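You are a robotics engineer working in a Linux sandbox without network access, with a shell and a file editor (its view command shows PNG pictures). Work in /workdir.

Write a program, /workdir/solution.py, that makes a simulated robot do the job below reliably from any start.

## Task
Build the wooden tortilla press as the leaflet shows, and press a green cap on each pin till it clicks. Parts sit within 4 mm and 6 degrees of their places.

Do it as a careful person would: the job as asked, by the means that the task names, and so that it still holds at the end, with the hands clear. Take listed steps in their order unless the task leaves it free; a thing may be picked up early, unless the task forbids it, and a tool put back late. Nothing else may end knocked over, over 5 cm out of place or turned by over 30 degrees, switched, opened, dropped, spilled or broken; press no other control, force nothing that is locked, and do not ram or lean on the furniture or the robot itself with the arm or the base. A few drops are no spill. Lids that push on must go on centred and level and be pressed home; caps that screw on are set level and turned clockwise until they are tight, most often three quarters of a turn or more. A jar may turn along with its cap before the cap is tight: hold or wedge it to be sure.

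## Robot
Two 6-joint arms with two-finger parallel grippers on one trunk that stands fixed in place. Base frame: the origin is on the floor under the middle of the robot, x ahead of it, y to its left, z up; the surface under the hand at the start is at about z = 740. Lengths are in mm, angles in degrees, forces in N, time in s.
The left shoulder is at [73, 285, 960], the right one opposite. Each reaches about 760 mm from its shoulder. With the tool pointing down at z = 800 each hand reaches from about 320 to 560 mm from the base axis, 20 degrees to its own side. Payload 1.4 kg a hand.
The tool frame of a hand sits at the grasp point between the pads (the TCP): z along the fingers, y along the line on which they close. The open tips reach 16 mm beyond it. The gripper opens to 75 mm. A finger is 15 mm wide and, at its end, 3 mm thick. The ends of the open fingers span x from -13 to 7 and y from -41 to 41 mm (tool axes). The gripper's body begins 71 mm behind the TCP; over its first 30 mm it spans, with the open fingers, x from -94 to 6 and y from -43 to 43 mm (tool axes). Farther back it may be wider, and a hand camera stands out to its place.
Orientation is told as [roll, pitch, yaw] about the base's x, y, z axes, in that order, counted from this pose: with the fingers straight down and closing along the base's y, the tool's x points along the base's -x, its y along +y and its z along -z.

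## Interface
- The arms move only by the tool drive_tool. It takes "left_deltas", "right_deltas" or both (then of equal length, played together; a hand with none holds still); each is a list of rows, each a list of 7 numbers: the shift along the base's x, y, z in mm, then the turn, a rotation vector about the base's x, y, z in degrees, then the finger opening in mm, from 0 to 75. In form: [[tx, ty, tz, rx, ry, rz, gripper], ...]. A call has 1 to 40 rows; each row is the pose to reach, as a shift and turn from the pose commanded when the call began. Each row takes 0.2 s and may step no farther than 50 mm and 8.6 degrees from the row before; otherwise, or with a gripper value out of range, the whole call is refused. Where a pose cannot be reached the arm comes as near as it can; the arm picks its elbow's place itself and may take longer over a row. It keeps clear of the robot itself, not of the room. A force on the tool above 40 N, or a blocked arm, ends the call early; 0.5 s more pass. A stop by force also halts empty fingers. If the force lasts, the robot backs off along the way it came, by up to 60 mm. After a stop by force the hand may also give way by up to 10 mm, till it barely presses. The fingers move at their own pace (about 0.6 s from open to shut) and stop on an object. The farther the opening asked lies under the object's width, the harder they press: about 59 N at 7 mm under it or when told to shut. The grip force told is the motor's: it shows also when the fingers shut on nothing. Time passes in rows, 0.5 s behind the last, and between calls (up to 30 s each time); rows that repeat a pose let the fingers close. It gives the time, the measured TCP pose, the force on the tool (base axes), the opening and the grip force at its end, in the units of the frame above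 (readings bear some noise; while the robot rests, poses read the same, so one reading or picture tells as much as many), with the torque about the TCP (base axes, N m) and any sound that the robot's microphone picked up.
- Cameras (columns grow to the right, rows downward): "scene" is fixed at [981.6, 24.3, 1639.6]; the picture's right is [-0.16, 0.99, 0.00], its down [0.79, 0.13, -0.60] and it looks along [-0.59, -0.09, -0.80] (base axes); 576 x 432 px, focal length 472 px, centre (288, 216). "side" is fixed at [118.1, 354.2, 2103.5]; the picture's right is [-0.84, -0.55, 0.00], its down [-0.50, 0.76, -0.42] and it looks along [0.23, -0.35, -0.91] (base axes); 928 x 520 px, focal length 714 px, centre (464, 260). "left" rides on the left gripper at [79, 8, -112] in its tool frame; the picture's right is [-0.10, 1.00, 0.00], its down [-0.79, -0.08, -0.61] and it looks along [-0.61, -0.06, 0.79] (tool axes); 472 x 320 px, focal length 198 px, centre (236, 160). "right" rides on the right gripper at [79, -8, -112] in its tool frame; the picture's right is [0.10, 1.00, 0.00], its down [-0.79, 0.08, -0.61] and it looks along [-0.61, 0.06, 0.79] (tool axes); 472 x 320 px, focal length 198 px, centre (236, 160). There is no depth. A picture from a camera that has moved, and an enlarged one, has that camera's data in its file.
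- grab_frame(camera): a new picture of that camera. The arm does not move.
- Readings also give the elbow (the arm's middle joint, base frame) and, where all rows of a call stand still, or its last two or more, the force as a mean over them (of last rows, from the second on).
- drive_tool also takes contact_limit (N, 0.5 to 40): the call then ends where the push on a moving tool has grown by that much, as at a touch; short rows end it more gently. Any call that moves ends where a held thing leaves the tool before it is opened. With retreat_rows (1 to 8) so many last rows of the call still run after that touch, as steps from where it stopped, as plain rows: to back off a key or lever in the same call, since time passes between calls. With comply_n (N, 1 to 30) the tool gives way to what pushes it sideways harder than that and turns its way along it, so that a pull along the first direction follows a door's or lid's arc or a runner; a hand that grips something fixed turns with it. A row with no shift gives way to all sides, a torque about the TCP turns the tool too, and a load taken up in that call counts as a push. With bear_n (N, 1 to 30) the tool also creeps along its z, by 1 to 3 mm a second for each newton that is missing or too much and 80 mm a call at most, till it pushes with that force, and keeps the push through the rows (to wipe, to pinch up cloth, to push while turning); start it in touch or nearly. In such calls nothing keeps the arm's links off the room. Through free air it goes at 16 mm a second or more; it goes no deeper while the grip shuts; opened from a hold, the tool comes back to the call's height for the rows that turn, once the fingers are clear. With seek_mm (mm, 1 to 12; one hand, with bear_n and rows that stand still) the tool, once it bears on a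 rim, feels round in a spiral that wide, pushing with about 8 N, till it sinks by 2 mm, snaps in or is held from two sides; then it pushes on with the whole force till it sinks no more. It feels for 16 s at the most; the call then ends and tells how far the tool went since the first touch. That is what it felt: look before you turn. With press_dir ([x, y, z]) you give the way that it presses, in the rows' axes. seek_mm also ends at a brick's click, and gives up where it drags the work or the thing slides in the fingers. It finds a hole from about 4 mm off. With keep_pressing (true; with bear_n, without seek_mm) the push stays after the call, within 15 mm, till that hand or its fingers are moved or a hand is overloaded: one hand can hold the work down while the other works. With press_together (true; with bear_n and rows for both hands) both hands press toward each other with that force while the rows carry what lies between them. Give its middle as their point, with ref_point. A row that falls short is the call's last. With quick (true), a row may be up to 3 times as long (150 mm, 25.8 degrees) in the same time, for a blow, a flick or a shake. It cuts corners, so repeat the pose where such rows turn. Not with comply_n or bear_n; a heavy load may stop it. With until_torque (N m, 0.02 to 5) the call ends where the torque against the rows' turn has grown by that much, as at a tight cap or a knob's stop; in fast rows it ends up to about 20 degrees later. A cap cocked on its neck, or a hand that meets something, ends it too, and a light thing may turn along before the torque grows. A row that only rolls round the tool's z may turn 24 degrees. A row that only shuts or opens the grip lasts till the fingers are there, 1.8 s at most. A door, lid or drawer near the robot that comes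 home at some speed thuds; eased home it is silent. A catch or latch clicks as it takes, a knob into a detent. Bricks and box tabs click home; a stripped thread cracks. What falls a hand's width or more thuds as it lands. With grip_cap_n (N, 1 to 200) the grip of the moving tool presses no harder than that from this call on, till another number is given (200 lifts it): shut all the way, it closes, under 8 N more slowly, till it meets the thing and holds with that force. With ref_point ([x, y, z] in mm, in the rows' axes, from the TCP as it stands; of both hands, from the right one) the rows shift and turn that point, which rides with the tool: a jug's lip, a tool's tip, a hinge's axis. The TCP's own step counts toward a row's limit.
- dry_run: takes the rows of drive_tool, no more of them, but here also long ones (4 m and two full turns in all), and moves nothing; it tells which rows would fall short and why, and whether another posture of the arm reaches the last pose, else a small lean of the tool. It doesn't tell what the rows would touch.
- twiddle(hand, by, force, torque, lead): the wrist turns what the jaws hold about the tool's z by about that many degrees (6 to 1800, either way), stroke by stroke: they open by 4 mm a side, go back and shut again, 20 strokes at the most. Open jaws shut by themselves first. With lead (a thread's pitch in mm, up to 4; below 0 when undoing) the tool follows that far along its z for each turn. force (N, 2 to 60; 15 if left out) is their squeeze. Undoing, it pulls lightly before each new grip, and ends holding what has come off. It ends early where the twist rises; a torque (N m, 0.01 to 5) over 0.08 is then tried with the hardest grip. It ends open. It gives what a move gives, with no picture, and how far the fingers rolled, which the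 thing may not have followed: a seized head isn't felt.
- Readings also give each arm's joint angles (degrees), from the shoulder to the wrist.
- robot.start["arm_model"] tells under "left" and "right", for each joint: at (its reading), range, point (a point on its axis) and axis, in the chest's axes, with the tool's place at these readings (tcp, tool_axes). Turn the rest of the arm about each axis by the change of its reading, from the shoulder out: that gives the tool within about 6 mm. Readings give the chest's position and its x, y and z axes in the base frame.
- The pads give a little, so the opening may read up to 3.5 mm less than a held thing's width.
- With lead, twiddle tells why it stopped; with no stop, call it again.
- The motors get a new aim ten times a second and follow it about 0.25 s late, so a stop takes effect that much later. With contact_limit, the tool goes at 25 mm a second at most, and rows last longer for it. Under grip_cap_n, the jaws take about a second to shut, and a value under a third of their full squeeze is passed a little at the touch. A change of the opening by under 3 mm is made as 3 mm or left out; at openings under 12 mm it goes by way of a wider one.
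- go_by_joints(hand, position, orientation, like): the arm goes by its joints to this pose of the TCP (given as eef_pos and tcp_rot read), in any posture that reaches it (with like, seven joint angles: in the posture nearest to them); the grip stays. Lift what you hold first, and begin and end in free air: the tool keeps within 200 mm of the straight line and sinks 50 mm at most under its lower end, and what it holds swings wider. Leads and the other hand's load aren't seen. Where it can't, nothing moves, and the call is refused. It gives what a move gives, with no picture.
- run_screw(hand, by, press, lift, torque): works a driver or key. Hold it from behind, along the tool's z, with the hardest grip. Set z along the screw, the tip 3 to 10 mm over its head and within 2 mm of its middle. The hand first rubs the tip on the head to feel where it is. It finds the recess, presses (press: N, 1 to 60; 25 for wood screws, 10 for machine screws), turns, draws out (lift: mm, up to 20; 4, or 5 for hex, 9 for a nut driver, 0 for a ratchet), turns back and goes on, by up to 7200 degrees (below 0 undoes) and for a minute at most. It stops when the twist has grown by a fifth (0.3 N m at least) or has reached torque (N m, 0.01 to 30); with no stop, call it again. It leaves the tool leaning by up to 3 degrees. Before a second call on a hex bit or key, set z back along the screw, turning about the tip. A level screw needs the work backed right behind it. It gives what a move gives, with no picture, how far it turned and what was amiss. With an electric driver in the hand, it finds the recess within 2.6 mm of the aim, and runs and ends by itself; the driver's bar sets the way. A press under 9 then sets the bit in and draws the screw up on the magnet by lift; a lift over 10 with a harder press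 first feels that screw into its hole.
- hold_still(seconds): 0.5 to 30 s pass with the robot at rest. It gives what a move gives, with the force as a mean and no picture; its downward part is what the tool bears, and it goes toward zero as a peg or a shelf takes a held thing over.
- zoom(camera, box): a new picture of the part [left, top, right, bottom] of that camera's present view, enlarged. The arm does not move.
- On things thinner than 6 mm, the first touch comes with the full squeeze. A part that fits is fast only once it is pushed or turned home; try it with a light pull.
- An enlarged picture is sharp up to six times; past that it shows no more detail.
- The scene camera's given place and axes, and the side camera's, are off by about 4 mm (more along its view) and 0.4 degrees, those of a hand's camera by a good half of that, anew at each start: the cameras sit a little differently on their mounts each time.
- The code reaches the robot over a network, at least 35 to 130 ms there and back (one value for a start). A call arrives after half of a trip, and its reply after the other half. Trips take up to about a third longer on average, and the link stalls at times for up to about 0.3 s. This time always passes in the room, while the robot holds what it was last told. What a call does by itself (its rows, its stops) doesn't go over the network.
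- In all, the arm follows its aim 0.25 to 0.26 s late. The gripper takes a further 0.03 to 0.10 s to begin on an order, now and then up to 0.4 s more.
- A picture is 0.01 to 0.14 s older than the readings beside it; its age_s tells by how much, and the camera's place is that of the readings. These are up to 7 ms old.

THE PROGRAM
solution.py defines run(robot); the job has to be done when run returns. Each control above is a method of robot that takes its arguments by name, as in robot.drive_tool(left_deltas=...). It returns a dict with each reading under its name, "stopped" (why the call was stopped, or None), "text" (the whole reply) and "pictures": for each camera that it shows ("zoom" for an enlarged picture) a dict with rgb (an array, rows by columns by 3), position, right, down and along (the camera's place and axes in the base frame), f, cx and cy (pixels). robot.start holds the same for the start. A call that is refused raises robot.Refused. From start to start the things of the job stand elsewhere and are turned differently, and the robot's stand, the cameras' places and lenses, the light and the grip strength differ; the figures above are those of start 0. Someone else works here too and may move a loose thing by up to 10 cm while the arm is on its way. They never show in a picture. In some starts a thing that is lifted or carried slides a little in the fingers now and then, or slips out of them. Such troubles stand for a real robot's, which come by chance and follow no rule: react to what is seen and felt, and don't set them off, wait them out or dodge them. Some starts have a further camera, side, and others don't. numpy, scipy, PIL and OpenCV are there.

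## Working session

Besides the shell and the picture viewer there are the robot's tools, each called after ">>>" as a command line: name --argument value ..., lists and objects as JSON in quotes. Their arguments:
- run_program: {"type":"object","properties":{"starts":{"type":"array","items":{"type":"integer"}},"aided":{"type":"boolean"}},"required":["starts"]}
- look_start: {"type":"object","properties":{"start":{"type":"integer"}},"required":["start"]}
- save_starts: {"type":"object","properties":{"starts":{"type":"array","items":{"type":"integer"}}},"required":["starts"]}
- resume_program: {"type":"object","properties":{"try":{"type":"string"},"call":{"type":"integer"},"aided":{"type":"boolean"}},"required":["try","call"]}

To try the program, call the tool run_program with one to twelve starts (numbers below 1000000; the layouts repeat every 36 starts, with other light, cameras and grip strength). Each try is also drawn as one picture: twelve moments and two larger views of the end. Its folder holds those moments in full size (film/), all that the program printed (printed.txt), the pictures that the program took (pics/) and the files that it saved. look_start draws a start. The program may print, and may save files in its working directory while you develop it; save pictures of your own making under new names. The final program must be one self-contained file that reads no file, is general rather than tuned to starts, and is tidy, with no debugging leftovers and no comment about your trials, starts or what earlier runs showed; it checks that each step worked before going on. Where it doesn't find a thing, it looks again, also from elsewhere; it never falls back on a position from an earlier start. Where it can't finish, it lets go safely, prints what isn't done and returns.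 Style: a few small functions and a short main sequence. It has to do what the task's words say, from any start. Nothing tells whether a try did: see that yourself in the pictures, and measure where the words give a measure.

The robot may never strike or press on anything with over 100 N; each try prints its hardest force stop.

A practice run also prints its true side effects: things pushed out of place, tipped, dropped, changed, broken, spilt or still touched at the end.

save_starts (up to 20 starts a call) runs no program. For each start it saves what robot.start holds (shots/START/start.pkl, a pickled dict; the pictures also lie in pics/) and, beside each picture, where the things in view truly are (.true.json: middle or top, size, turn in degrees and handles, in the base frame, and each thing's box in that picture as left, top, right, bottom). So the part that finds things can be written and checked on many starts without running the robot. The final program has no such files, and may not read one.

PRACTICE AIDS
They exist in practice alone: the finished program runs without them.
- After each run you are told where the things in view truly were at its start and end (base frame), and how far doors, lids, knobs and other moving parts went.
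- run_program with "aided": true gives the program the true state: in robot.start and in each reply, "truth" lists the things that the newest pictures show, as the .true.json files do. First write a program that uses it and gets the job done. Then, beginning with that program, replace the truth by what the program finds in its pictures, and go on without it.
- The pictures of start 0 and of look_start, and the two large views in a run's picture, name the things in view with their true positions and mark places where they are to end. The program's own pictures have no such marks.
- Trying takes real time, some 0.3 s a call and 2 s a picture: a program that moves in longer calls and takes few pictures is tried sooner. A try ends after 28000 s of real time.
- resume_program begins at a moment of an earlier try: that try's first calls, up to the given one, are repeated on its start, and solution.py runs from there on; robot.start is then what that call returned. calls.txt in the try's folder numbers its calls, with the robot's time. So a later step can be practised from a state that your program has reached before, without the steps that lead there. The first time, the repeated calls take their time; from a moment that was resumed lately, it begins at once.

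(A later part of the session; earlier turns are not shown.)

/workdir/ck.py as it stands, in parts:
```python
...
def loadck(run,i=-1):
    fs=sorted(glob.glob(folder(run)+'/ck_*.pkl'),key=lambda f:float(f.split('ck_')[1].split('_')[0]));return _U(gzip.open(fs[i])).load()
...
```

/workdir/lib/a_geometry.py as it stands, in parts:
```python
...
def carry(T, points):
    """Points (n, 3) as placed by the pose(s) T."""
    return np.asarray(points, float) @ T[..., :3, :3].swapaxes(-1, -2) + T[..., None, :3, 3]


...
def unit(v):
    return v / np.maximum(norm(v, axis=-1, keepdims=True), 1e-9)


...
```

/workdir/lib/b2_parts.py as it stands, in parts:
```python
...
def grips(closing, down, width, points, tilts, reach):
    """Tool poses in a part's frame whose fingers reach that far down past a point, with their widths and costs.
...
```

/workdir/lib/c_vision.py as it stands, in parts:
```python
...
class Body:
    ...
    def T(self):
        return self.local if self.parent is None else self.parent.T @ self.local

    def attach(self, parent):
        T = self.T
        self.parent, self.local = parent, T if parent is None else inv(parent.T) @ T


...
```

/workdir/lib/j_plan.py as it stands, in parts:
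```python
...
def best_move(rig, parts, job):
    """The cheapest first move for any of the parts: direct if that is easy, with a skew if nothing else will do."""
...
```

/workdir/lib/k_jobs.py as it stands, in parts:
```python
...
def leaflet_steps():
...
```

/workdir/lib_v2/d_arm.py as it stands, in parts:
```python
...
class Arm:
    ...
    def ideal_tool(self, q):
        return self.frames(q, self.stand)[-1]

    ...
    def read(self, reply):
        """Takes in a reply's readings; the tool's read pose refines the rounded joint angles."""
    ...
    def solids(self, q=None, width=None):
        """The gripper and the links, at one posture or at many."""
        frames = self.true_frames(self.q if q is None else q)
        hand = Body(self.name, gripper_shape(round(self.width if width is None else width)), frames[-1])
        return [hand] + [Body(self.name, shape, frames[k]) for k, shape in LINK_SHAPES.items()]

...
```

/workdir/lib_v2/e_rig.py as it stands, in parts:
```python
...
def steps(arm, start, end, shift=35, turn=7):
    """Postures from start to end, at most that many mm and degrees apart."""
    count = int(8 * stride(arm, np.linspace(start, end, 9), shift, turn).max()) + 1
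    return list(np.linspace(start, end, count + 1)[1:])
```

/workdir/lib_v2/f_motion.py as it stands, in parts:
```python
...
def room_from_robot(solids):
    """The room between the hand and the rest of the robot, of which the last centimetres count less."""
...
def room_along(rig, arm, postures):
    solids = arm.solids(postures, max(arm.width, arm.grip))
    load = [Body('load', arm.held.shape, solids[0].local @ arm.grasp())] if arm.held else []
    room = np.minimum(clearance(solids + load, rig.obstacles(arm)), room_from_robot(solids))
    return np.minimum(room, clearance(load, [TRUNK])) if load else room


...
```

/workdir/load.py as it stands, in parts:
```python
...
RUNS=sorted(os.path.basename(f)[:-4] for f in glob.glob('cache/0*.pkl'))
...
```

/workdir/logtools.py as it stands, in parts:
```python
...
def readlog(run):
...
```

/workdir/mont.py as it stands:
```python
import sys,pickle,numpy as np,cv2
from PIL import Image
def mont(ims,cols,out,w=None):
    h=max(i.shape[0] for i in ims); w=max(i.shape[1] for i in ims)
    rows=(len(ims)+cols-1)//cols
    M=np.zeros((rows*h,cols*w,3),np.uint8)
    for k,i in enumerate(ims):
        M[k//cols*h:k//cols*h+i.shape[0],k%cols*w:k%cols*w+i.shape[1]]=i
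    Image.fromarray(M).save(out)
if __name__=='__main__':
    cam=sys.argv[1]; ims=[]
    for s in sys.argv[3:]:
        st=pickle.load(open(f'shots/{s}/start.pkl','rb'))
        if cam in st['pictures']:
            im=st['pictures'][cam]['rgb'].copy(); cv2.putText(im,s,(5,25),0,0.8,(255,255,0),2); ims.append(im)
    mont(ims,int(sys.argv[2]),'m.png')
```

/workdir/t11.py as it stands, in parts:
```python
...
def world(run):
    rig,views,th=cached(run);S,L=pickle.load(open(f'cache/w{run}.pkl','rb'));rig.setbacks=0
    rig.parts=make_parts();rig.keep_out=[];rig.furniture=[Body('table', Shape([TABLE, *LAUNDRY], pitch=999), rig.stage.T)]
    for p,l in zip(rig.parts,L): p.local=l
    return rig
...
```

```bash
cd /workdir; cat lib/m_cap.py lib/n_main.py lib/z_run.py; cat ck.py logtools.py t11.py par.sh nn.sh pics.py; ls runs
```

```text
# ---------------------------------------------------------------- the caps

def brace(rig, job, pin):
    """Takes the job's pin by its head from the front, and slides it home; returns the arm, and the pin's pose in it."""
    arm = rig.arms[job.place[1] > 0]
    ways = grips(Y, X, 20, [-44 * X], range(-50, 51, 10), 12) + grips(Y, -Z, 20, [-41 * X], range(-40, 41, 10), 5)
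    way, holds = rig.stage.T[:3, 0], np.array([grip for grip, _, _ in all_round(ways, X, 10)])
    tools = pin.T @ holds
    costs = push_costs(arm, tools, pin.T[:3, 3], HARDEST_PUSH * way) + strain(arm.solve(tools)) + strain(arm.solve(tools @ BACK))
    for k in np.argsort(costs)[:np.isfinite(costs).sum()]:
        solids = arm.solids(arm.solve(np.array([tools[k], tools[k] @ BACK])), opening(20))
        if crowding(rig, arm, pin, tools[k], 20, STILL) < 0.7 + 0.3 * rig.setbacks and clearance(solids, rig.other(arm).solids()).min() > 25:
            break
    else:
        raise Setback('no way to back the pin')
    arm.grip = opening(20)
    note('brace', arm.name, costs[k], tools[k][:3, 2], tools[k][:3, 1], arm.solve(tools[k]))
    travel(rig, arm, arm.solve(tools[k] @ BACK))
    confirm(rig, arm, pin, spread(1.5, 1.5))
    glide(rig, arm, pin.T @ holds[k] @ pose(-18 * Z))
    settle(rig, arm, pin.T @ holds[k] @ pose(-18 * Z), within=(1.5, 1.5, 2, 2, 2, 2))
    glide(rig, arm, pin.T @ holds[k], pace=3)
    settle(rig, arm, pin.T @ holds[k], within=(1.5, 1, 1.5, 2, 2, 2))
    set_grip(rig, arm, 0)
    note('  width', arm.width, gap(pin.T @ holds[k], arm.tool))
    tip = inv(arm.tool) @ pin.T
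    glide(rig, arm, moved(pin.T, way * (3 + job.left(rig, pin.T))), tip, pace=2)
    pin.local = arm.tool @ tip
    return arm, tip


def press(fitting, other, backing):
    """Pushes cap and pin together, ever harder till the cap clicks, and eases off again."""
    rig, arm, backed = fitting.rig, fitting.arm, other.solve(other.tool)

    def push(force):
        q = arm.solve(fitting.goal(fitting.left()) @ inv(fitting.tip()))
        aims = {arm: q + arm.give(q, force * fitting.way, fitting.tip()),
                other: backed + other.give(backed, -1.05 * force * fitting.way, backing)}
        if not all(((aim > LOWER + 2) & (aim < UPPER - 2)).all() for aim in aims.values()):
            return False
        reply = rig.drive({hand: np.linspace(hand.aim, aim, 4)[1:] for hand, aim in aims.items()})
        note('    push', force, gap(fitting.goal(0), arm.tool @ fitting.tip()), reply[arm.name + '_force'], reply[other.name + '_force'], rig.clicked())
        return max(norm(reply[hand.name + '_force']) for hand in aims) < 36

    for force in range(3, HARDEST_PUSH + 9, 2):
        if not push(force) or rig.clicked():
            break
    for force in np.linspace(force, 0, 5)[1:]:
        push(force)


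# ---------------------------------------------------------------- the job

def fit_part(rig, job):
    """Fetches a part and puts it in the job's place; a cap is pressed on while the other hand backs its pin."""
    move = bring(rig, job)
    fitting = Fitting(rig, job, move)
    fitting.hover()
    if job.name == 'cap':
        other, backing = brace(rig, job.hosts[0], job.hosts[0].part)
        fitting.insert(4)
        press(fitting, other, backing)
        release(rig, move.arm)
        release(rig, other)
    else:
        fitting.insert(max(0.8, job.left(rig, move.target) - 2.5))
        release(rig, move.arm)
    confirm(rig, move.arm, move.part, spread(1.5, 1.5), None, fitting.hosts)


def push_home(rig, job):
    """Slides a pin home that is through both posts but stands out."""
    for pin in job.candidates(rig):
        if pin.name == 'pin' and not rig.holder(pin) and job.engages(rig, pin) and job.left(rig, pin.T) < 24:
            park(rig, rig.arms[job.place[1] < 0])
            arm, _ = brace(rig, job, pin)
            rig.busy = arm, pin
            release(rig, arm)
            confirm(rig, arm, pin, spread(2.5, 2.5), None, [host.part for host in job.hosts])


def draw_back(rig, job, arm):
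    """Gets a hand out of the work, with the part that it still holds, unless that is a cap which has clicked."""
    if arm.held and arm.width > 5 and not (job.name == 'cap' and rig.clicked()):
        if job.engages(rig, arm.held):
            glide(rig, arm, moved(arm.tool, job.way_out(rig, arm.held.T)))
    elif arm.held or room_along(rig, arm, arm.q[None])[0] < 6:
        release(rig, arm)


def recover(rig, job):
    """After a setback, frees the hands and finds the part again that they were busy with."""
    for arm in rig.arms:
        draw_back(rig, job, arm)
    if rig.busy and not rig.busy[0].held:
        (arm, part), rig.busy = rig.busy, None
        part.last_seen, guesses = part.T[:3, 3], [part.T]
        if job.engages(rig, part):
            guesses.append(job.seat(rig) @ inv(job.nearest_turn(rig, part)))
        for part.local in guesses:
            if remeasure(rig, arm, part, spread(2.5, 2.5)):
                return
        part.local = None
        for arm in rig.arms:
            rise(rig, arm)


def complete(rig, job):
    """Does one step of the leaflet; after a setback, tries again in another way."""
    rig.heard, rig.busy = [], None
    for rig.setbacks in range(10):
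        try:
            note('JOB', job.name, job.place, rig.setbacks)
            if rig.setbacks:
                recover(rig, job)
            find_parts(rig)
            for action in (push_home, fit_part, push_home):
                if not job.check(rig):
                    action(rig, job)
            if job.check(rig):
                return
        except (Setback, rig.robot.Refused, ValueError) as trouble:
            note('SETBACK', trouble, *([__import__('traceback').format_exc()] if isinstance(trouble, ValueError) else []))
            print(f'{job.name}: {trouble}')
    raise Setback(f'the {job.name} could not be fitted')


def set_aside(rig, job, arm):
    """Puts down what the arm holds, on a free place that it can reach."""
    part, grip = arm.held, inv(arm.grasp())
    for T in resting_places(rig, part, job.turns, 600):
        if np.isfinite(strain(arm.solve(T @ grip))) and crowding(rig, arm, part, T @ grip, arm.width, LIFT) < 1.5:
            return put_down(rig, arm, T)


def stand_clear(rig, job):
    """Frees the hands and takes them away from the work."""
    for arm in rig.arms * 3:
        with contextlib.suppress(Setback, rig.robot.Refused, ValueError):
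            draw_back(rig, job, arm)
            if arm.held:
                set_aside(rig, job, arm)
            park(rig, arm)


def run(robot):
    rig, jobs = Rig(robot), leaflet_steps()
    try:
        find_stage(rig)
        for job in jobs:
            complete(rig, job)
    except (Setback, robot.Refused) as trouble:
        print(f'Stopped: {trouble}.')
    left = [job for job in jobs if job.part is None]
    if rig.stage.local is not None:
        stand_clear(rig, (left or jobs)[0])
    print('Not fitted: ' + ', '.join(job.name for job in left) if left else 'The press is built, and both caps clicked.')
exec(open('load.py').read())
import gzip
_G=globals()
class _U(pickle.Unpickler):
    def persistent_load(s,n): return _G.get(n)
def loadck(run,i=-1):
    fs=sorted(glob.glob(folder(run)+'/ck_*.pkl'),key=lambda f:float(f.split('ck_')[1].split('_')[0]));return _U(gzip.open(fs[i])).load()
def commanded(rig,arm,k):
    D=np.array(k[arm.name+'_deltas']);C=arm.ideal_tool(arm.aim);return pose(C[:3,3]+D[:,:3])@pose(turn=D[:,3:6])@pose(turn=rotvec(C))
import pickle,cv2,glob,os,numpy as np
def folder(run): return (glob.glob(f'runs/{run}') or sorted(glob.glob(f'runs/{run}*')))[-1]
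def _unpack(d):
    d=dict(d)
    if d.get('pictures'): d['pictures']={k:dict(p,rgb=cv2.imread(p['file'])[...,::-1].copy()) for k,p in d['pictures'].items()}
    return d
def readlog(run):
    D=folder(run);f=open(D+'/log.pkl','rb');start=pickle.load(f);L=[]
    while True:
        try: n,k,r=pickle.load(f)
        except (EOFError,pickle.UnpicklingError): break
        L.append((n,k,r))
    files=sorted(glob.glob(D+'/pics/*.png'),key=lambda f:-int(os.path.basename(f).split('_')[0]))
    first=[f for f in files if os.path.basename(f).startswith('000')];files=[f for f in files if f not in first]
    for k,p in (start.get('pictures') or {}).items(): p['file']=f'{D}/pics/000_{k}.png'
    for n,k,r in L:
        if not isinstance(r,str):
            for k,p in (r.get('pictures') or {}).items(): p['file']=files.pop() if files else None
    return _unpack(start),L
class EndOfLog(BaseException): pass
class Replay:
    replaying=True
    class Refused(Exception): pass
    def __init__(s,run,upto=None): s.start,s.L=readlog(run);s.i=0;s.run=run;s.upto=upto or len(s.L)
    def __getattr__(s,n):
        def call(**k):
            if s.i>=s.upto: raise EndOfLog(s.i)
            m,kk,r=s.L[s.i];s.i+=1
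            if m!=n or kk.get('camera')!=k.get('camera'): raise EndOfLog(f'diverged at {s.i}: {m} vs {n}')
            if isinstance(r,str): raise s.Refused(r)
            return _unpack(r)
        return call
exec(open('load.py').read())
N=[];note=lambda *a:N.append(a)
def world(run):
    rig,views,th=cached(run);S,L=pickle.load(open(f'cache/w{run}.pkl','rb'));rig.setbacks=0
    rig.parts=make_parts();rig.keep_out=[];rig.furniture=[Body('table', Shape([TABLE, *LAUNDRY], pitch=999), rig.stage.T)]
    for p,l in zip(rig.parts,L): p.local=l
    return rig
if __name__=='__main__':
  for run in sys.argv[1:] or RUNS:
    rig=world(run);out=[];t=time.time();used=[]
    for job in leaflet_steps():
        parts=[p for p in rig.parts if p.name==job.name and p not in used];m=best_move(rig,parts,job)
        if not m:
            try: d=best_drag(rig,parts,job);out.append(f'DRAG {d[3].round()}');d[1].local=moved(d[1].local,d[3]);m=best_move(rig,parts,job)
            except Setback: pass
        p=m.part if m else parts[0];used.append(p);p.local=job.seat(rig);job.part=p
        out.append(job.name[:3]+(f' {m.arm.name[0]}{m.cost:.1f}'+(f'/{m.skew}' if m.skew else '') if m else ' NONE'))
    print(run[4:],rig.stage.T[:2,3].round(),' | '.join(out),round(time.time()-t),flush=True)
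#!/bin/bash
# usage: par.sh script.py  -> runs it on all cached worlds with two processes
export OMP_NUM_THREADS=1 OPENBLAS_NUM_THREADS=1; R=($(ls cache/0*.pkl | xargs -n1 basename | sed 's/.pkl//')); h=$(( ${#R[@]} / 2 ))
python3 $1 ${R[@]:0:$h} > /tmp/a.txt 2>&1 &  python3 $1 ${R[@]:$h} > /tmp/b.txt 2>&1; wait; cat /tmp/a.txt /tmp/b.txt
#!/bin/bash
# usage: nn.sh run from to  -> notes between call numbers
awk -v a=$2 -v b=$3 '$1+0>=a && $1+0<=b' runs/$1/notes.txt | sed -E 's/ +/ /g' | cut -c1-${4:-170}
import sys
from logtools import *
from mont import mont
# usage: pics.py run cols call...   montage of the pictures of these calls
s,L=readlog(sys.argv[1]);ims=[]
for a in sys.argv[3:]:
    lo,hi=(a.split('-')*2)[:2]
    for i in range(int(lo),int(hi)+1):
        r=L[i-1][2]
        for k,p in ({} if isinstance(r,str) else r.get('pictures') or {}).items():
            im=cv2.imread(p['file'])[...,::-1];im=cv2.resize(im,(400,int(400*im.shape[0]/im.shape[1]))).copy();cv2.putText(im,f'{i} {L[i-1][1].get("camera")}',(4,18),0,.6,(255,255,0),2);ims.append(im)
mont(ims,int(sys.argv[2]),'m.png')
001_start0
004_start0
005_start0
006_start0
006_start1
006_start2
006_start4
007_start0
008_start0
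009_start0
010_start0
011_start0
012_start0
013_start0
014_start0
015_start109
015_start38
015_start40
015_start42
015_start43
015_start44
015_start45
015_start46
015_start47
015_start72
015_start75
015_start77
016_start36
016_start37
016_start44
016_start46
016_start48
016_start49
016_start50
016_start51
016_start52
016_start53
017_start36
017_start40
017_start42
018_start40
019_start40
020_start40
021_start40
022_start36
022_start38
022_start42
022_start45
023_start0
024_start43
024_start47
024_start77
025_start36
026_start42
026_start43
026_start45
026_start47
026_start75
026_start77
027_start47
```

```bash
cd /workdir; cat load.py; ./nn.sh 026_start43 215 460 200 | head -150
```

```text
import sys,pickle,glob,json,time,os
for f in sorted(glob.glob('lib/[a-y]*.py'),key=lambda f:f.replace('b2_','c2_').replace('c_','c1_')): exec(compile(open(f).read(),f,'exec'))
from mont import mont
from logtools import *
np.set_printoptions(precision=2,suppress=True,linewidth=200)
def things(n):
    T={}
    for f in glob.glob(f'shots/{n%36}/pics/*.true.json'):
        for t in json.load(open(f))['things']: T[(t['name'],tuple(t.get('centre',t.get('top',[]))))]=t
    return list(T.values())
def draw(v,bodies,sc=1,solids=None):
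    im=cv2.resize(v.rgb,None,fx=sc,fy=sc,interpolation=cv2.INTER_CUBIC)
    for b in bodies:
        k=visible_edges(v,b,solids or bodies);u=(outline(v,b,k)[1]*sc).astype(int);im[u[:,1],u[:,0]]=(0,255,255)
    return im
class Stub:
    def __init__(s,n): s.start=pickle.load(open(f'shots/{n}/start.pkl','rb'))
def cached(run):
    rig,views=pickle.load(open(f'cache/{run}.pkl','rb'))
    for v in views: v.image=cv2.GaussianBlur(v.rgb.astype(np.float32),(0,0),.7)
    n=int(run.split('start')[1]);th=things(n);bed=np.array([t['centre'] for t in th if t['name']=='press bed'][0])-(0,0,14)
    for t in th: t['p']=carry(rig.stage.T,[np.array(t.get('centre',(0,0,0)))-bed])[0]
    return rig,views,th
RUNS=sorted(os.path.basename(f)[:-4] for f in glob.glob('cache/0*.pkl'))
def note(*a): print(*[round(float(x),2) if isinstance(x,(float,np.floating)) else x for x in a])
215 confirm short post 0.82 468 [-0.1 0. -0. -0.1 0.2 -0. ] [0.1 0.1 0.1 0.1 0.1 0.3]
226 confirm short post 0.81 438 [-0.1 -0.1 5. 2.9 -0. 0. ] [0.1 0.1 0.1 0.2 0.2 0.3]
226 plan short post 13.21 -43 [(0, 1, 79), (265, 1, 79), (265, 0, 48), (2, 0, 48)] 12
231 confirm short post 0.83 505 [ 0.3 0.1 0.2 0.5 -0.4 0.1] [0.1 0.1 0.1 0.1 0.1 0.3]
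233 arrive [-0.3 -1.2 0.1 0.2 0.1 0.8]
234 width 30.7
239 confirm short post 0.48 324 [-2.3 0.3 3.6 2.6 -6.8 6.4] [0.1 0.1 0.2 0.2 0.2 0.4]
239 again short post 0.5 382 [ 17. 3.3 -2.7 7.4 -14.2 1.1] [0.5 0.4 0.5 0.4 0.5 0.3 0.4 0.3 0.5 0.3 0.3 0.4 0.4]
239 SETBACK the short post is not where it should be
239 JOB short post (-21.8, 112, 41.5) 2
239 plan short post 7.31 0 [(0, 1, 208), (162, 1, 208), (162, 0, 35), (1, 0, 35)] 4
243 confirm short post 0.76 139 [ 0.3 3.1 -13.1 2.6 -6.6 1.7] [0.1 0.2 0.9 0.3 0.1 0.5]
258 confirm short post 0.23 287 [ 2.4 -4.4 1.8 1.5 3.3 -0.9] [0.3 0.2 1.2 0.2 0.2 0.7]
258 again short post 0.83 211 [-6.8 -5.5 -6.4 -1. -1.2 -1.2] [0.2 0.8 0.6 0.7 0.8 0.2 0.2 0.2 0.8 0.8 0.2 0.8 0.8]
258 plan short post 3.58 0 [(0, 0, 35), (1, 0, 35)] 2
263 confirm short post 0.82 360 [-0.5 -0.3 -1.5 0.6 1.8 -0.6] [0.2 0.2 0.2 0.1 0.2 0.4]
265 arrive [ 0.4 0. 0.3 -0. -0.2 0.2]
266 width 31.3
270 confirm short post 0.81 311 [ 0.2 0.1 1.2 0.3 -0.8 -0.7] [0.2 0.1 0.1 0.1 0.2 0.4]
270 plan short post 3.08 0 [(0, 0, 208), (1, 0, 208)] 2
274 confirm short post 0.85 247 [-0.3 0. 0.3 0.4 -0.2 0.4] [0.2 0.1 0.1 0.1 0.2 0.3]
278 confirm short post 0.84 275 [-0.3 0. -0.2 0.1 0.9 -0.1] [0.1 0.1 0.1 0.1 0.2 0.3]
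285 lined up False [ 1.1 -0.1 25. -0.1 0.8 -0.1] [ 0. -0. 0.]
286 step [ 1.5 0.3 21.8 -0.2 0.9 0. ]
287 step [ 0.4 0.7 14.3 -0.2 -0. 0.1]
288 step [ 0.4 0.2 7.7 -0.2 -0. -0. ]
289 step [ 0.4 0.4 1.7 -0.1 -0.1 0.1]
290 step [ 0. 0.2 -0.2 -0.2 -0.2 -0. ]
296 confirm short post 0.86 278 [-0.2 -0.7 -0.5 -0. 0.2 0.6] [0.1 0.1 0.1 0.2 0.2 0.3]
296 miss short post [ 0.2 0.2 -0.1 -0.2 -0. 0.7]
297 CHECKPOINT short post 478.4
297 JOB lid (0, 0, 28) 0
297 plan lid 7.62 0 [(0, 0, 49), (10, 0, 49), (10, 0, 6), (1, 0, 6)] 4
302 confirm lid 0.23 954 [ 1.3 -0.8 -0.9 3.5 1.2 0.7] [0.2 0.2 0.4 0.3 0.4 0.1]
302 again lid 0.26 971 [ 0.4 -2. -5.7 1.4 6. 0.1] [0.2 0.2 0.1 0.1 0.2 0.2 0.1 0.3 0.2 0.1 0.2 0.2 0.1]
302 SETBACK the lid is not where it should be
302 JOB lid (0, 0, 28) 1
306 confirm lid 0.24 955 [-1. -0.4 -2.5 4.9 5.1 2.8] [0.2 0.2 0.3 0.2 0.3 0.1]
306 again lid 0.25 975 [-0.6 -1.1 -1.4 4.8 4. 2.6] [0.2 0.1 0.1 0.2 0.2 0.1 0.1 0.2 0.2 0.2 0.2 0.2 0.1]
312 lid [0. 1. 1. 1. 0.6 1. 0.6 0. 0. 1. 0. 1. 0. 1. 0.5 0. 0. ] 0.46
312 plan lid 7.21 0 [(0, 0, 52), (22, 0, 52), (22, 1, 43), (1, 1, 43)] 4
317 confirm lid 0.85 880 [-0.6 -0.1 -0.2 -0.2 0.7 0. ] [0.1 0.1 0.2 0.1 0.2 0. ]
318 arrive [ 0.8 0.8 0.3 -0.1 0.1 -0.3]
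319 width 27.9
323 confirm lid 0.83 719 [ 0.2 0.7 -0.7 0. -0. -0.4] [0.1 0.1 0.1 0.1 0.1 0.1]
323 plan lid 7.13 0 [(0, 0, 54), (22, 0, 54), (22, 1, 43), (1, 1, 43)] 4
328 confirm lid 0.34 621 [ 1.3 -1.9 -2.3 -1. -0.5 0. ] [0.2 0.2 0.2 0.1 0.2 0.1]
328 again lid 0.84 621 [-0.2 -0.8 -8.6 2.7 0.2 0.3] [0.3 0.4 0.6 0.4 0.8 0.3 0.4 0.4 0.4 0.8 0.3 0.8 0.5]
336 confirm lid 0.84 582 [-1. 0.7 -0.6 0.4 0.6 0.4] [0.2 0.1 0.2 0.1 0.2 0.1]
336 plan lid 4.07 0 [(0, 1, 43), (1, 1, 43)] 2
341 confirm lid 0.83 490 [-0.1 0.1 0. -0.1 0.1 -0.2] [0.1 0.1 0.1 0.1 0.1 0.1]
345 arrive [-0.1 -0.6 -0.1 -0. 0.1 0.1]
346 width 27.9
350 confirm lid 0.81 500 [ 0.7 -0.2 0.5 -0. -0.7 0.2] [0.1 0.1 0.1 0.1 0.1 0.1]
350 plan lid 3.72 0 [(0, 1, 54), (1, 1, 54)] 2
350 SETBACK no free way for the right arm
350 JOB lid (0, 0, 28) 2
350 plan lid 3.72 0 [(0, 1, 54), (1, 1, 54)] 2
350 SETBACK no free way for the right arm
350 JOB lid (0, 0, 28) 3
350 plan lid 3.72 0 [(0, 1, 54), (1, 1, 54)] 2
350 SETBACK no free way for the right arm
350 JOB lid (0, 0, 28) 4
350 plan lid 3.72 0 [(0, 1, 54), (1, 1, 54)] 2
350 SETBACK no free way for the right arm
350 JOB lid (0, 0, 28) 5
350 plan lid 3.72 0 [(0, 1, 54), (1, 1, 54)] 2
350 SETBACK no free way for the right arm
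350 JOB lid (0, 0, 28) 6
350 plan lid 3.72 0 [(0, 1, 54), (1, 1, 54)] 2
350 SETBACK no free way for the right arm
350 JOB lid (0, 0, 28) 7
350 plan lid 3.72 0 [(0, 1, 54), (1, 1, 54)] 2
356 confirm lid 0.78 820 [-1. -1.9 -0.8 -2.1 0.7 0.5] [0.1 0.2 0.1 0. 0.1 0.1]
361 confirm lid 0.82 849 [ 0.1 0.4 0.1 0.1 0.3 -0.3] [0.1 0.2 0.1 0. 0.1 0.1]
368 lined up False [ 0.9 0.7 35.2 -0.2 0.7 0.7] [ 0. -0. 0.]
373 confirm lid 0.8 791 [ 0. -0.7 0.2 0.1 0.3 -0.2] [0.1 0.2 0.1 0. 0.1 0. ]
373 step [-1. -2.3 18.4 -0.9 2.4 0.5]
374 step [-0.2 -3.4 2. -0.9 0.8 -0.2]
375 step [-0.9 -1.4 0.6 -0. 0.4 -0. ]
382 confirm lid 0.84 756 [ 1.8 0.4 1.4 0.2 -0.9 -0.1] [0.1 0.1 0.1 0.1 0.2 0. ]
382 miss lid [-1.2 -2.7 -0.9 -0.2 -0.1 -0.4]
382 miss lid [-1.2 -2.7 -0.9 -0.2 -0.1 -0.4]
382 JOB lid (0, 0, 28) 8
386 confirm lid 0.84 751 [ 0.1 -0. 0.1 -0. -0.1 -0. ] [0.1 0.1 0.1 0.1 0.2 0. ]
386 miss lid [-1.2 -2.7 -0.8 -0.2 -0.2 -0.4]
386 miss lid [-1.2 -2.7 -0.8 -0.2 -0.2 -0.4]
386 plan lid 4.0 0 [(0, 0, 24), (1, 0, 24)] 2
392 confirm lid 0.82 821 [ 0.1 -0. -0.2 0.1 -0.1 0. ] [0.1 0.1 0.2 0.1 0.2 0. ]
396 arrive [ 0.8 0.8 0.9 -0.3 -0.3 -1.2]
397 width 27.9
398 STOPPED stopped in row 9 (left hand): the held thing left the tool; the commanded pose is now the measured one ['time: 608.8', "left joints allow a turn about the tool's z of: [50.0, -30.0]", 'sto
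399 SETBACK stopped in row 9 (left hand): the held thing left the tool; the commanded pose is now the measured one
399 JOB lid (0, 0, 28) 9
406 confirm lid 0.27 925 [-2.3 -2.6 5. -0.9 -0.2 1.1] [0.2 0.1 0.3 0.1 0.2 0.1]
406 again lid 0.32 873 [-4. -7.4 10.1 -6.2 10.7 0.9] [0.3 0.3 0.3 0.2 0.3 0.2 0.3 0.3 0.3 0.3 0.3 0.3 0.3]
412 lid [0. 0.6 0. 0. 0. 0. 0.6 0. 0. 0. 0. 0. 0. 0. 0. 0. 0. ] 0.0
417 lid [ 0. 0. 0. 0. 0.4 -0. 0. -0. 0. 0. 0. 0. 0. 0.4 0.4 0. 0. 0. 0. 0. 0. 0. 0. 0. 0. 0. 0. 0. 0. 0. 0.4 0. 0. ] 0.4
422 lid [ 0. 0. 0. 0.3 0. 0. 0. 0. 0. 0. 0. 0. 0. 0. 0. 0. 0. 0. 0. 0. 0. 0. 0. 0. -0. 0. 0. 0. 0. 0. 0. 0. 0. ] 0.0
422 lid [ 0. 0. 0. 0.3 0. 0. 0. 0. 0. 0. 0. 0. 0. 0. 0. 0. 0. 0. 0. 0. 0. 0. 0. 0. -0. 0. 0. 0. 0. 0. 0. 0. 0. ] 0.0
426 lid [0. 0.2 0. 0. 0. 0. 0. 0. 0. 0. 0. 0. 0. 0. 0. 0. 0. 0. 0. 0. 0. 0. 0. 0. 0. 0. 0. 0. 0. 0. 0. 0. 0. ] 0.0
426 SETBACK the lid is not to be found
426 GAVE UP the lid could not be fitted
428 END
```

```bash
cd /workdir; cat > t27.py <<'E'
exec(open('ck.py').read())
rig=loadck('026_start43');S,L=readlog('026_start43')
for i in range(297,352):
    n,k,r=L[i-1]
    if n=='drive_tool': print(i,np.delete(r['left_joint angles'],2),np.delete(r['right_joint angles'],2),r['right_eef_pos'])
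for i in range(351,353): print(L[i-1][0], [ (a,np.array(b).shape) for a,b in L[i-1][1].items()])
E
python3 t27.py
```

```text
298 [ 2.  45.  74.  49.4 92.   2.4] [-25.1 -10.7 100.5  70.   89.7   0.4] [293.8, -408.2, 1039.5]
307 [ 1.8 25.4 73.4 49.8 92.1  2.4] [-25.1 -10.7 100.5  70.   89.7   0.4] [293.7, -408.2, 1039.5]
308 [-22.8   9.2  97.4  63.2  64.   74.1] [-25.1 -10.7 100.5  70.   89.7   0.4] [293.7, -408.2, 1039.5]
313 [-12.6  21.2 123.5  -5.1  83.2 -10.2] [-25.1 -10.7 100.5  70.   89.7   0.4] [293.6, -408.1, 1039.5]
318 [-11.1  31.6 117.7 -10.2  84.7  -9.4] [-25.1 -10.8 100.5  70.   89.7   0.4] [293.5, -408.1, 1039.5]
319 [-11.1  31.7 117.6 -10.2  84.6  -9.3] [-25.1 -10.8 100.5  70.   89.7   0.4] [293.5, -408.1, 1039.5]
320 [-11.2  25.6 114.9  -0.8  84.4  -9.3] [-25.1 -10.8 100.5  70.   89.7   0.4] [293.5, -408.1, 1039.5]
324 [ 33.2  -0.1  81.5  31.7 121.5  25.5] [-25.1 -10.8 100.6  70.   89.7   0.4] [293.5, -408.0, 1039.7]
325 [ 33.2  38.7  88.   16.3 111.   26.8] [-25.1 -10.8 100.6  70.   89.7   0.4] [293.4, -407.9, 1039.7]
329 [ 31.8  42.4  84.7  18.6 109.2  26.4] [-25.1 -10.8 100.6  70.   89.7   0.4] [293.4, -407.9, 1039.7]
330 [ 31.8  42.4  85.1  17.7 109.3  26.5] [-25.1 -10.8 100.6  70.   89.7   0.4] [293.4, -407.9, 1039.7]
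331 [ 31.9  42.4  85.1  17.8 109.3  26.4] [-25.1 -10.8 100.6  70.   89.7   0.4] [293.4, -407.9, 1039.7]
332 [ 31.9  42.5  85.1  17.8 109.3  26.4] [-25.1 -10.8 100.6  70.   89.7   0.4] [293.4, -407.9, 1039.7]
333 [ 33.6  34.4  89.8  21.3 110.1  28.1] [-25.1 -10.8 100.6  70.   89.7   0.4] [293.3, -407.9, 1039.7]
337 [-25.2 -10.4 100.1  69.7  89.6  -0.4] [-25.1 -10.8 100.6  70.   89.7   0.4] [293.3, -407.8, 1039.7]
338 [-25.3 -10.4 100.2  69.8  89.6  -0.4] [ 46.8  41.9  80.4  24.3 114.4  40.8] [459.9, 63.2, 859.3]
342 [-25.3 -10.4 100.3  69.8  89.5  -0.4] [ 43.7  49.4  75.6  20.8 113.3  38.7] [493.1, 58.1, 824.2]
343 [-25.3 -10.4 100.3  69.8  89.5  -0.5] [ 44.2  49.5  75.1  20.2 114.1  38.7] [495.2, 63.2, 828.4]
344 [-25.3 -10.5 100.3  69.8  89.5  -0.5] [ 44.   49.5  75.1  21.1 114.   39.2] [493.2, 60.3, 826.6]
345 [-25.3 -10.5 100.3  69.8  89.5  -0.5] [ 44.   49.5  75.1  21.1 113.6  39.1] [492.8, 61.2, 826.7]
346 [-25.3 -10.5 100.3  69.8  89.5  -0.5] [ 44.   49.5  75.1  20.9 113.3  39. ] [492.9, 61.8, 826.6]
347 [-25.4 -10.5 100.4  69.8  89.5  -0.5] [ 43.9  47.   70.5  29.1 113.4  39. ] [492.1, 59.1, 863.0]
351 [-25.3 -10.5 100.5  69.9  89.5  -0.4] [ 27.9  63.7  34.2  57.   52.1 -52.6] [537.5, 36.7, 885.7]
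drive_tool [('right_deltas', (40, 7))]
drive_tool [('right_deltas', (3, 7))]
```

```bash
cd /workdir; cat > t27.py <<'E'
exec(open('ck.py').read())
def case():
    rig=loadck('026_start43');S,L=readlog('026_start43')
    for a in rig.arms: a.read(L[346][2])
    arm=rig.right;lid=[p for p in rig.parts if p.name=='lid'][0];lid.local=arm.tool@inv(lid.grips[43]);lid.attach(arm.camera);arm.held=lid;arm.grip=0
    goal=np.array([27.9,63.7,34.2,57.,52.1,-52.6]);return rig,arm,goal
if __name__=='__main__':
    rig,arm,goal=case()
    for lift in (0,1,2,3,5):
        ends=np.array([arm.q,goal]);vias=ends+lift*np.array((0,-7,0,5,0,0));stops=[arm.q,*vias,goal]
        path=np.array([arm.q]+[q for a,b in itertools.pairwise(stops) for q in steps(arm,a,b,15,4)])
        t=time.time();r=room_along(rig,arm,path);t=time.time()-t
        away=norm(arm.ideal_tool(path)[:,None,:3,3]-arm.ideal_tool(ends)[:,:3,3],axis=-1);need=np.minimum((r[[0,-1]]-3+.15*away).min(1),25)
        print(lift,round(t,3),r.round());print(need.round());print(room_from_robot(arm.solids(path)).round())
E
python3 t27.py
```

```text
0 0.011 [13. 13. 12. 11.  8.  3.  0. -2.  1.  0. -4. -4. -7. -7. -6. -4. -4. -6. -6. -6. -5. -4.  0.  4.  8. 11. 14. 14.]
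[10. 10. 10. 10. 10. 11. 11. 11. 11. 12. 12. 12. 13. 13. 13. 14. 14. 14. 15. 15. 14. 14. 13. 13. 12. 12. 11. 11.]
[30. 30. 30. 30. 30. 30. 30. 30. 30. 30. 30. 30. 30. 30. 30. 30. 30. 30. 30. 30. 30. 30. 30. 30. 30. 30. 30. 30.]
1 0.006 [13. 11. 10.  9. 14. 13. 13. 13. 13. 13. 14. 14. 14. 15. 17. 17. 17. 18. 21. 21. 22. 23. 26. 27. 29. 30. 30. 30. 30. 30. 27. 15. 13. 13. 14.]
[10. 12. 14. 16. 18. 18. 18. 18. 18. 18. 18. 18. 18. 18. 18. 19. 19. 19. 19. 19. 19. 19. 19. 19. 19. 19. 19. 20. 20. 21. 19. 17. 15. 13. 11.]
[30. 30. 30. 30. 30. 30. 30. 30. 30. 30. 30. 30. 30. 30. 30. 30. 30. 30. 30. 30. 30. 30. 30. 30. 30. 30. 30. 30. 30. 30. 30. 30. 30. 30. 30.]
2 0.006 [13. 11. 10.  9. 14. 27. 30. 30. 30. 30. 30. 30. 30. 30. 30. 30. 30. 30. 30. 30. 30. 30. 30. 30. 30. 30. 30. 30. 30. 30. 30. 30. 30. 30. 30. 30. 30. 30. 30. 19. 12. 13. 14.]
[10. 12. 14. 16. 18. 20. 22. 24. 25. 25. 25. 25. 25. 25. 25. 25. 25. 25. 25. 25. 25. 25. 25. 25. 25. 25. 25. 25. 25. 25. 25. 25. 25. 25. 25. 25. 24. 22. 20. 17. 15. 13. 11.]
[30. 30. 30. 30. 30. 30. 30. 30. 30. 30. 30. 30. 30. 30. 30. 30. 30. 30. 30. 30. 30. 30. 30. 30. 30. 30. 30. 30. 30. 30. 30. 30. 30. 30. 30. 30. 30. 30. 30. 30. 30. 30. 30.]
3 0.007 [13. 11. 10.  9. 14. 27. 30. 30. 30. 30. 30. 30. 30. 30. 30. 30. 30. 30. 30. 30. 30. 30. 30. 30. 30. 30. 30. 30. 30. 30. 30. 30. 30. 30. 30. 30. 30. 30. 30. 30. 30. 30. 30. 30. 30. 30. 30. 20. 12.
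 13. 14.]
[10. 12. 14. 16. 18. 20. 22. 24. 25. 25. 25. 25. 25. 25. 25. 25. 25. 25. 25. 25. 25. 25. 25. 25. 25. 25. 25. 25. 25. 25. 25. 25. 25. 25. 25. 25. 25. 25. 25. 25. 25. 25. 25. 25. 24. 22. 20. 18. 16.
 13. 11.]
[30. 30. 30. 30. 30. 30. 30. 30. 30. 30. 30. 30. 30. 30. 30. 30. 30. 30. 30. 30. 30. 30. 30. 30. 30. 30. 30. 30. 30. 30. 30. 30. 30. 30. 30. 30. 30. 30. 30. 30. 30. 30. 30. 30. 30. 30. 30. 30. 30.
 30. 30.]
5 0.007 [13. 11. 10.  9. 14. 27. 30. 30. 30. 30. 30. 30. 30. 30. 30. 30. 30. 30. 30. 30. 30. 30. 30. 30. 30. 30. 30. 30. 30. 30. 30. 30. 30. 30. 30. 30. 30. 30. 30. 30. 30. 30. 30. 30. 30. 30. 30. 30. 30.
 30. 30. 30. 30. 30. 30. 30. 30. 30. 30. 30. 30. 30. 30. 22. 12. 13. 14.]
[10. 12. 14. 16. 18. 20. 22. 24. 25. 25. 25. 25. 25. 25. 25. 25. 25. 25. 25. 25. 25. 25. 25. 25. 25. 25. 25. 25. 25. 25. 25. 25. 25. 25. 25. 25. 25. 25. 25. 25. 25. 25. 25. 25. 25. 25. 25. 25. 25.
 25. 25. 25. 25. 25. 25. 25. 25. 25. 25. 25. 25. 22. 20. 18. 16. 13. 11.]
[30. 30. 30. 30. 30. 30. 30. 30. 30. 30. 30. 30. 30. 30. 30. 30. 30. 30. 30. 30. 30. 30. 30. 30. 30. 30. 30. 30. 30. 30. 30. 30. 30. 30. 30. 30. 30. 30. 30. 30. 30. 30. 30. 30. 30. 30. 30. 30. 30.
 30. 30. 30. 30. 30. 30. 30. 30. 30. 30. 30. 30. 30. 30. 30. 30. 30. 30.]
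```

```bash
cd /workdir; cat xh.py; cat runs/027_start47/notes.txt | cut -c1-200 | tail -50; grep -h CHECKPOINT runs/026_start47/notes.txt; grep -h -E "SETBACK|push .*True|brace" runs/026_start{47,77,42,45}/notes.txt | cut -c1-200
```

```text
def press(fitting, other, backing):
    rig, arm = fitting.rig, fitting.arm
    def ramp(step,rows,top=31,**opt):
        backed = other.solve(other.tool);last=None
        try:
            for force in list(np.arange(3,top,step))+[20,12,6,0]:
                q = arm.solve(fitting.goal(fitting.left()) @ inv(fitting.tip()))
                aims = {arm: q + arm.give(q, force * fitting.way, fitting.tip()), other: backed + other.give(backed, -1.05 * force * fitting.way, backing)}
                aims={h:np.clip(a,LOWER+3,UPPER-3) for h,a in aims.items()}
                off=[round(norm((h.ideal_tool(a)-h.ideal_tool(h.q))[:3,3])) for h,a in aims.items()]
                r=rig.drive({hand: np.linspace(hand.aim, aim, rows+1)[1:] for hand, aim in aims.items()},**opt)
                if force>top-1.01*step: last=force,off,r[arm.name+'_force'],r[other.name+'_force']
            note('MODE',step,rows,opt,'ok',last,rig.clicked())
        except Setback as e: note('MODE',step,rows,opt,'stop',force,off,e,rig.clicked())
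    ramp(1,3);ramp(2,12);ramp(.5,1);ramp(6,3);ramp(2,1);ramp(2,3,quick=True);ramp(2,3,comply_n=30);ramp(2,3)
    raise KeyboardInterrupt
def run(robot):
    rig=resume(robot)
    try: fit_part(rig,rig.jobs[9])
    except KeyboardInterrupt: pass
842 plan cap 6.91 0 [(0, 1, 12), (5, 1, 12)] 10
848   confirm cap 0.87 328 [-0.2 -0.2 -0.2 -0.5  0.1  0.9] [0.1 0.1 0.2 0.6 0.3 0.3]
850   arrive [-1.2  0.5  0.3  0.1 -0.  -0.2]
851   width 19.6
854   confirm cap 0.88 174 [ 0.   0.1  1.  -0.1  0.1  0.1] [0.4 0.1 0.2 0.6 0.5 0.4]
854 plan cap 6.21 0 [(0, 1, 224), (5, 1, 224)] 2
855 brace left 5.1 [ 0.2 -0.9 -0.3] [-0.  -0.3  0.9] [  45.    59.3   87.5  -39.2   58.9 -103.2]
859   confirm pin 0.82 221 [-0.1  0.5  0.4 -6.7 -0.1  0.5] [0.1 0.1 0.2 0.8 0.2 0.1]
868   width 20.7 [ 0.4  1.1  0.1  0.1 -0.3 -0.2]
872   confirm cap 0.77 173 [ 0.8 -0.1 -0.5  0.   0.5  0.3] [0.2 0.1 0.1 0.7 0.4 0.4]
876   confirm cap 0.74 127 [ 0.4 -0.1 -0.1  0.1  1.6  0.4] [0.2 0.1 0.1 0.6 0.5 0.3]
883   lined up False [16.1  0.7 -0.9  0.8  1.3  0.2] [-0.  0.  0.]
884     step [ 8.9 -0.2 -0.5 -0.5 -0.   0.1]
885     step [ 3.2 -0.6  0.3 -0.2 -0.4  0. ]
899 STOPPED stopped in row 3 (left hand): the arm was blocked; the commanded pose is now the measured one ['time: 1058.5', "left joints allow a turn about the tool's z of: [20.0, -210.0]", "right join
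901 MODE 1 3 {} stop 16 [70, 118] stopped in row 3 (left hand): the arm was blocked; the commanded pose is now the measured one True
910 TEXT ['heard: snap']
910 STOPPED stopped in row 12 (left hand): the arm was blocked; the commanded pose is now the measured one ['time: 1087.9', "left joints allow a turn about the tool's z of: [20.0, -210.0]", "right joi
912 MODE 2 12 {} stop 19 [83, 141] stopped in row 12 (left hand): the arm was blocked; the commanded pose is now the measured one True
941 STOPPED stopped in row 1 (left hand): the arm was blocked; the commanded pose is now the measured one ['time: 1114.6', "left joints allow a turn about the tool's z of: [20.0, -210.0]", "right join
943 MODE 0.5 1 {} stop 17.0 [75, 125] stopped in row 1 (left hand): the arm was blocked; the commanded pose is now the measured one True
947 STOPPED stopped in row 3 (left hand): the arm was blocked; the commanded pose is now the measured one ['time: 1121.7', "left joints allow a turn about the tool's z of: [20.0, -210.0]", "right join
949 MODE 6 3 {} stop 21 [91, 158] stopped in row 3 (left hand): the arm was blocked; the commanded pose is now the measured one True
959 STOPPED stopped in row 1 (left hand): the arm was blocked; the commanded pose is now the measured one ['time: 1132.2', "left joints allow a turn about the tool's z of: [20.0, -210.0]", "right join
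961 MODE 2 1 {} stop 21 [91, 156] stopped in row 1 (left hand): the arm was blocked; the commanded pose is now the measured one True
970 STOPPED stopped in row 3 (left hand): the arm was blocked; the commanded pose is now the measured one ['time: 1145.7', "left joints allow a turn about the tool's z of: [20.0, -210.0]", "right join
972 MODE 2 3 {'quick': True} stop 19 [83, 141] stopped in row 3 (left hand): the arm was blocked; the commanded pose is now the measured one True
981 STOPPED stopped in row 3 (left hand): the arm was blocked; the commanded pose is now the measured one ['time: 1158.9', "left joints allow a turn about the tool's z of: [10.0, -210.0]", "right join
983 MODE 2 3 {'comply_n': 30} stop 19 [83, 141] stopped in row 3 (left hand): the arm was blocked; the commanded pose is now the measured one True
992 STOPPED stopped in row 3 (left hand): the arm was blocked; the commanded pose is now the measured one ['time: 1172.3', "left joints allow a turn about the tool's z of: [10.0, -210.0]", "right join
994 MODE 2 3 {} stop 19 [83, 141] stopped in row 3 (left hand): the arm was blocked; the commanded pose is now the measured one True
90 CHECKPOINT tall post 135.1
189 CHECKPOINT short post 265.2
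225 CHECKPOINT tall post 308.2
349 CHECKPOINT short post 465.3
390 CHECKPOINT lid 519.1
436 CHECKPOINT pin 578.5
715 CHECKPOINT lever 814.1
759 CHECKPOINT pin 866.9
842 CHECKPOINT cap 974.9
1016 CHECKPOINT cap 1207.6
225 SETBACK no free way for the right arm
235 SETBACK the fingers missed the short post
792 brace right 3.36 [ 0.9  0.2 -0.5] [-0.   0.9  0.4] [ 39.6  41.6 113.8 -33.8 112.7  41.1]
827     push 15 [-3.6  0.9  3.6 -1.1 -0.7 -0.1] [20.8, -2.2, -1.0] [-14.5, 0.4, -0.4] True
828     push 11.25 [-3.4  0.6  2.5 -0.9 -0.6 -0.1] [16.4, -2.8, -0.3] [-10.8, -0.5, -0.6] True
829     push 7.5 [-1.8  0.4  1.7 -0.8 -0.2  0.2] [12.7, -1.3, -1.4] [-6.9, 0.3, -0.4] True
830     push 3.75 [-1.  -0.   0.8 -0.7 -0.   0.2] [6.6, -1.0, -0.8] [-3.9, -0.7, -0.2] True
831     push 0.0 [-0.1 -0.6 -0.3 -0.6  0.2  0.2] [-2.2, -0.3, 0.6] [0.4, 1.4, 1.3] True
856 brace left 5.1 [ 0.2 -0.9 -0.3] [-0.  -0.3  0.9] [  45.    59.3   87.5  -39.2   58.9 -103.2]
891 SETBACK stopped in row 3 (left hand): the arm was blocked; the commanded pose is now the measured one
896 brace left 4.37 [ 0.6 -0.7 -0.4] [ 0.   0.5 -0.8] [ 46.9  55.3  85.1 -31.1  92.6  69.7]
931 SETBACK stopped in row 3 (left hand): the arm was blocked; the commanded pose is now the measured one
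936 brace left 4.13 [ 0.8 -0.6 -0.2] [ 0.   0.3 -1. ] [ 49.6  62.4  89.8 -56.2 101.8  81. ]
971 SETBACK stopped in row 3 (left hand): the arm was blocked; the commanded pose is now the measured one
976 brace left 4.12 [ 0.8 -0.6 -0.2] [ 0.   0.3 -1. ] [ 49.6  62.9  89.8 -57.6 100.6  81. ]
1006 SETBACK stopped in row 3 (left hand): the arm was blocked; the commanded pose is now the measured one
236 SETBACK the lid is not where it should be
663 brace right 4.36 [ 0.6  0.5 -0.6] [-0.   0.7  0.7] [ 40.9  45.7  99.3 -24.6  91.5  58.4]
742 SETBACK stopped in row 3 (right hand): the arm was blocked; the commanded pose is now the measured one
766 brace left 3.03 [ 0.9 -0.1 -0.3] [-0.   0.9 -0.3] [ 50.7  51.6  92.4 -25.4 132.7  37.8]
799     push 21 [-5.9 -0.4 -4.4  1.1  0.8 -0.3] [24.4, 1.4, -1.6] [-20.0, -3.8, -0.1] True
800     push 15.75 [-5.  -0.5 -3.5  1.   0.5 -0.1] [21.4, 0.7, -1.1] [-15.0, -1.8, -0.2] True
801     push 10.5 [-4.1 -0.4 -2.5  1.   0.3 -0.1] [16.6, 0.8, -0.2] [-9.9, -2.5, 0.3] True
802     push 5.25 [-3.3 -0.9 -1.5  0.9  0.   0.1] [3.4, 1.1, -0.3] [-7.3, 2.9, 1.1] True
803     push 0.0 [-1.9 -1.  -0.5  0.6 -0.2  0.2] [-2.1, 0.3, -0.8] [-1.2, 2.2, 0.4] True
433 brace right 2.56 [ 0.9 -0.2 -0.5] [ 0.   1.  -0.3] [ 62.7  48.   89.7  15.8 148.4  43.1]
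568 brace left 3.0 [ 0.9  0.  -0.5] [0.  1.  0.1] [ 67.1  53.3  71.2  22.1 145.2  45. ]
624 brace right 3.38 [ 0.8  0.3 -0.5] [0.  0.9 0.5] [ 52.7  34.  121.4 -27.3 117.5  57.2]
668     push 17 [-6.6  2.5 -1.5 -0.5  0.8  0.8] [17.6, 0.9, -0.4] [-17.2, 0.2, 0.4] True
669     push 12.75 [-5.4  2.1 -0.5 -0.4  0.2 -0.1] [17.0, -0.1, -1.8] [-12.9, -0.7, -0.3] True
670     push 8.5 [-3.6  2.1  0.2 -0.4 -0.2 -0.4] [9.5, 0.3, -0.8] [-8.9, 0.5, -0.1] True
671     push 4.25 [-1.8  2.3  0.5 -0.3 -0.5 -0.7] [2.5, -1.0, -1.1] [-4.5, 0.6, 0.2] True
672     push 0.0 [-0.9  2.5  1.3 -0.1 -0.7 -0.6] [-2.0, 0.6, -1.5] [-0.2, 2.6, -0.3] True
695 brace left 3.07 [ 0.9 -0.1 -0.5] [ 0.   1.  -0.2] [ 64.3  45.5  90.6  -3.  137.4  50.7]
748     push 19 [-4.7  0.4 -2.7  0.9  0.5 -0.8] [19.9, -0.2, -0.5] [-18.0, 0.6, 1.6] True
749     push 14.25 [-3.   1.3 -2.1  0.9 -0.  -0. ] [20.6, -1.2, 0.5] [-13.8, -3.4, 0.1] True
750     push 9.5 [-2.3  1.3 -1.7  0.9 -0.1  0.1] [9.8, 1.0, -0.5] [-9.2, -0.6, 0.3] True
751     push 4.75 [-1.6  1.3 -1.5  1.  -0.3  0.3] [0.8, 1.3, -0.3] [-4.9, -0.8, 0.1] True
752     push 0.0 [-0.6  1.  -0.5  0.8 -0.4  0.5] [-1.6, 1.1, -0.3] [-0.2, 0.3, 0.3] True
321 brace right 4.71 [ 0.8  0.4 -0.5] [-0.   0.8  0.6] [ 67.8  73.7  41.5  12.6 125.   69.3]
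344 brace right 4.58 [ 0.8  0.4 -0.5] [-0.   0.8  0.6] [ 68.2  73.7  43.1   9.7 126.9  68.1]
361 SETBACK no free way for the right arm
365 brace right 5.16 [ 0.5  0.6 -0.6] [-0.   0.7  0.7] [60.  67.7 51.9  6.8 95.8 69.7]
550 brace right 5.47 [ 0.6  0.5 -0.6] [-0.   0.8  0.6] [ 63.3  74.8  33.8  22.2 110.9  66.6]
583 SETBACK stopped in row 3 (right hand): the arm was blocked; the commanded pose is now the measured one
608 brace left 2.79 [ 0.9  0.  -0.5] [-0.  1.  0.] [ 47.7  13.9 143.5 -29.6 129.8  28.6]
637     push 15 [-7.5 -0.3  3.1  1.1 -1.   0.1] [19.5, 4.2, -0.9] [-14.5, 0.9, 0.5] True
638     push 11.25 [-6.6  0.2  2.2  1.1 -0.7  0.1] [18.6, 3.9, -1.2] [-11.6, -0.6, 1.0] True
639     push 7.5 [-5.3  0.5  1.6  1.1 -0.3 -0.1] [10.1, 0.1, -0.3] [-8.1, 1.0, 0.9] True
640     push 3.75 [-3.7  0.5  1.   1.1 -0.  -0.2] [6.7, 2.8, -0.7] [-3.2, 0.3, -0.6] True
641     push 0.0 [-2.3  1.4 -0.   0.6  0.1  0.1] [-4.2, -1.0, -0.4] [-0.1, -1.6, 1.9] True
```

```bash
cd /workdir; cat > t28.py <<'E'
exec(open('t11.py').read().split("if __name__")[0])
for run in RUNS:
    rig=world(run)
    for p in rig.parts:
        if 'post' in p.name and abs(p.T[2,2])<.9:
            loc=carry(inv(rig.stage.T),[p.T[:3,3]])[0];r=p.T[:2,3]-(60,-300);ang=np.degrees(np.arccos(abs(unit(r)@unit(p.T[:2,2]))))
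            m=best_move(rig,[p],[j for j in leaflet_steps() if j.name==p.name][0])
            print(run[4:],int(run.split('start')[1])%36,rig.stage.T[:2,3].round(),p.name,loc.round(),'radius',round(norm(r)),'off radial',round(ang),'up',p.T[2,:3].round(2),m and (round(m.cost,1),m.skew))
E
python3 t28.py; ls shots
```

```text
start43 7 [543.  57.] short post [ 118. -276.   -6.] radius 606 off radial 85 up [ 1.   -0.01  0.03] None
start45 9 [442. 206.] tall post [  79. -475.   -3.] radius 464 off radial 72 up [ 0.99 -0.17  0.  ] None
start47 11 [546. -92.] short post [ 154. -417.   -5.] radius 674 off radial 33 up [-1.    0.01  0.02] (np.float64(15.9), 35)
start75 3 [535. -93.] tall post [  34. -452.   15.] radius 564 off radial 74 up [ 0.89 -0.02  0.45] (np.float64(16.3), 35)
start77 5 [541.   2.] tall post [ 168. -247.   -5.] radius 652 off radial 22 up [1.   0.02 0.  ] (np.float64(8.8), 0)
start50 14 [493. -42.] short post [ 140. -348.   -5.] radius 580 off radial 30 up [1.   0.02 0.02] None
start51 15 [486. -37.] tall post [ 163. -298.   -5.] radius 592 off radial 7 up [-1.   -0.01  0.  ] (np.float64(8.5), 0)
start53 17 [544.   7.] short post [ 181. -375.    4.] radius 669 off radial 7 up [0.01 1.   0.02] (np.float64(12.0), 15)
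0
1
10
1085
11
12
13
14
15
16
17
2
3
36
37
39
4
41
5
6
7
73
8
9
```

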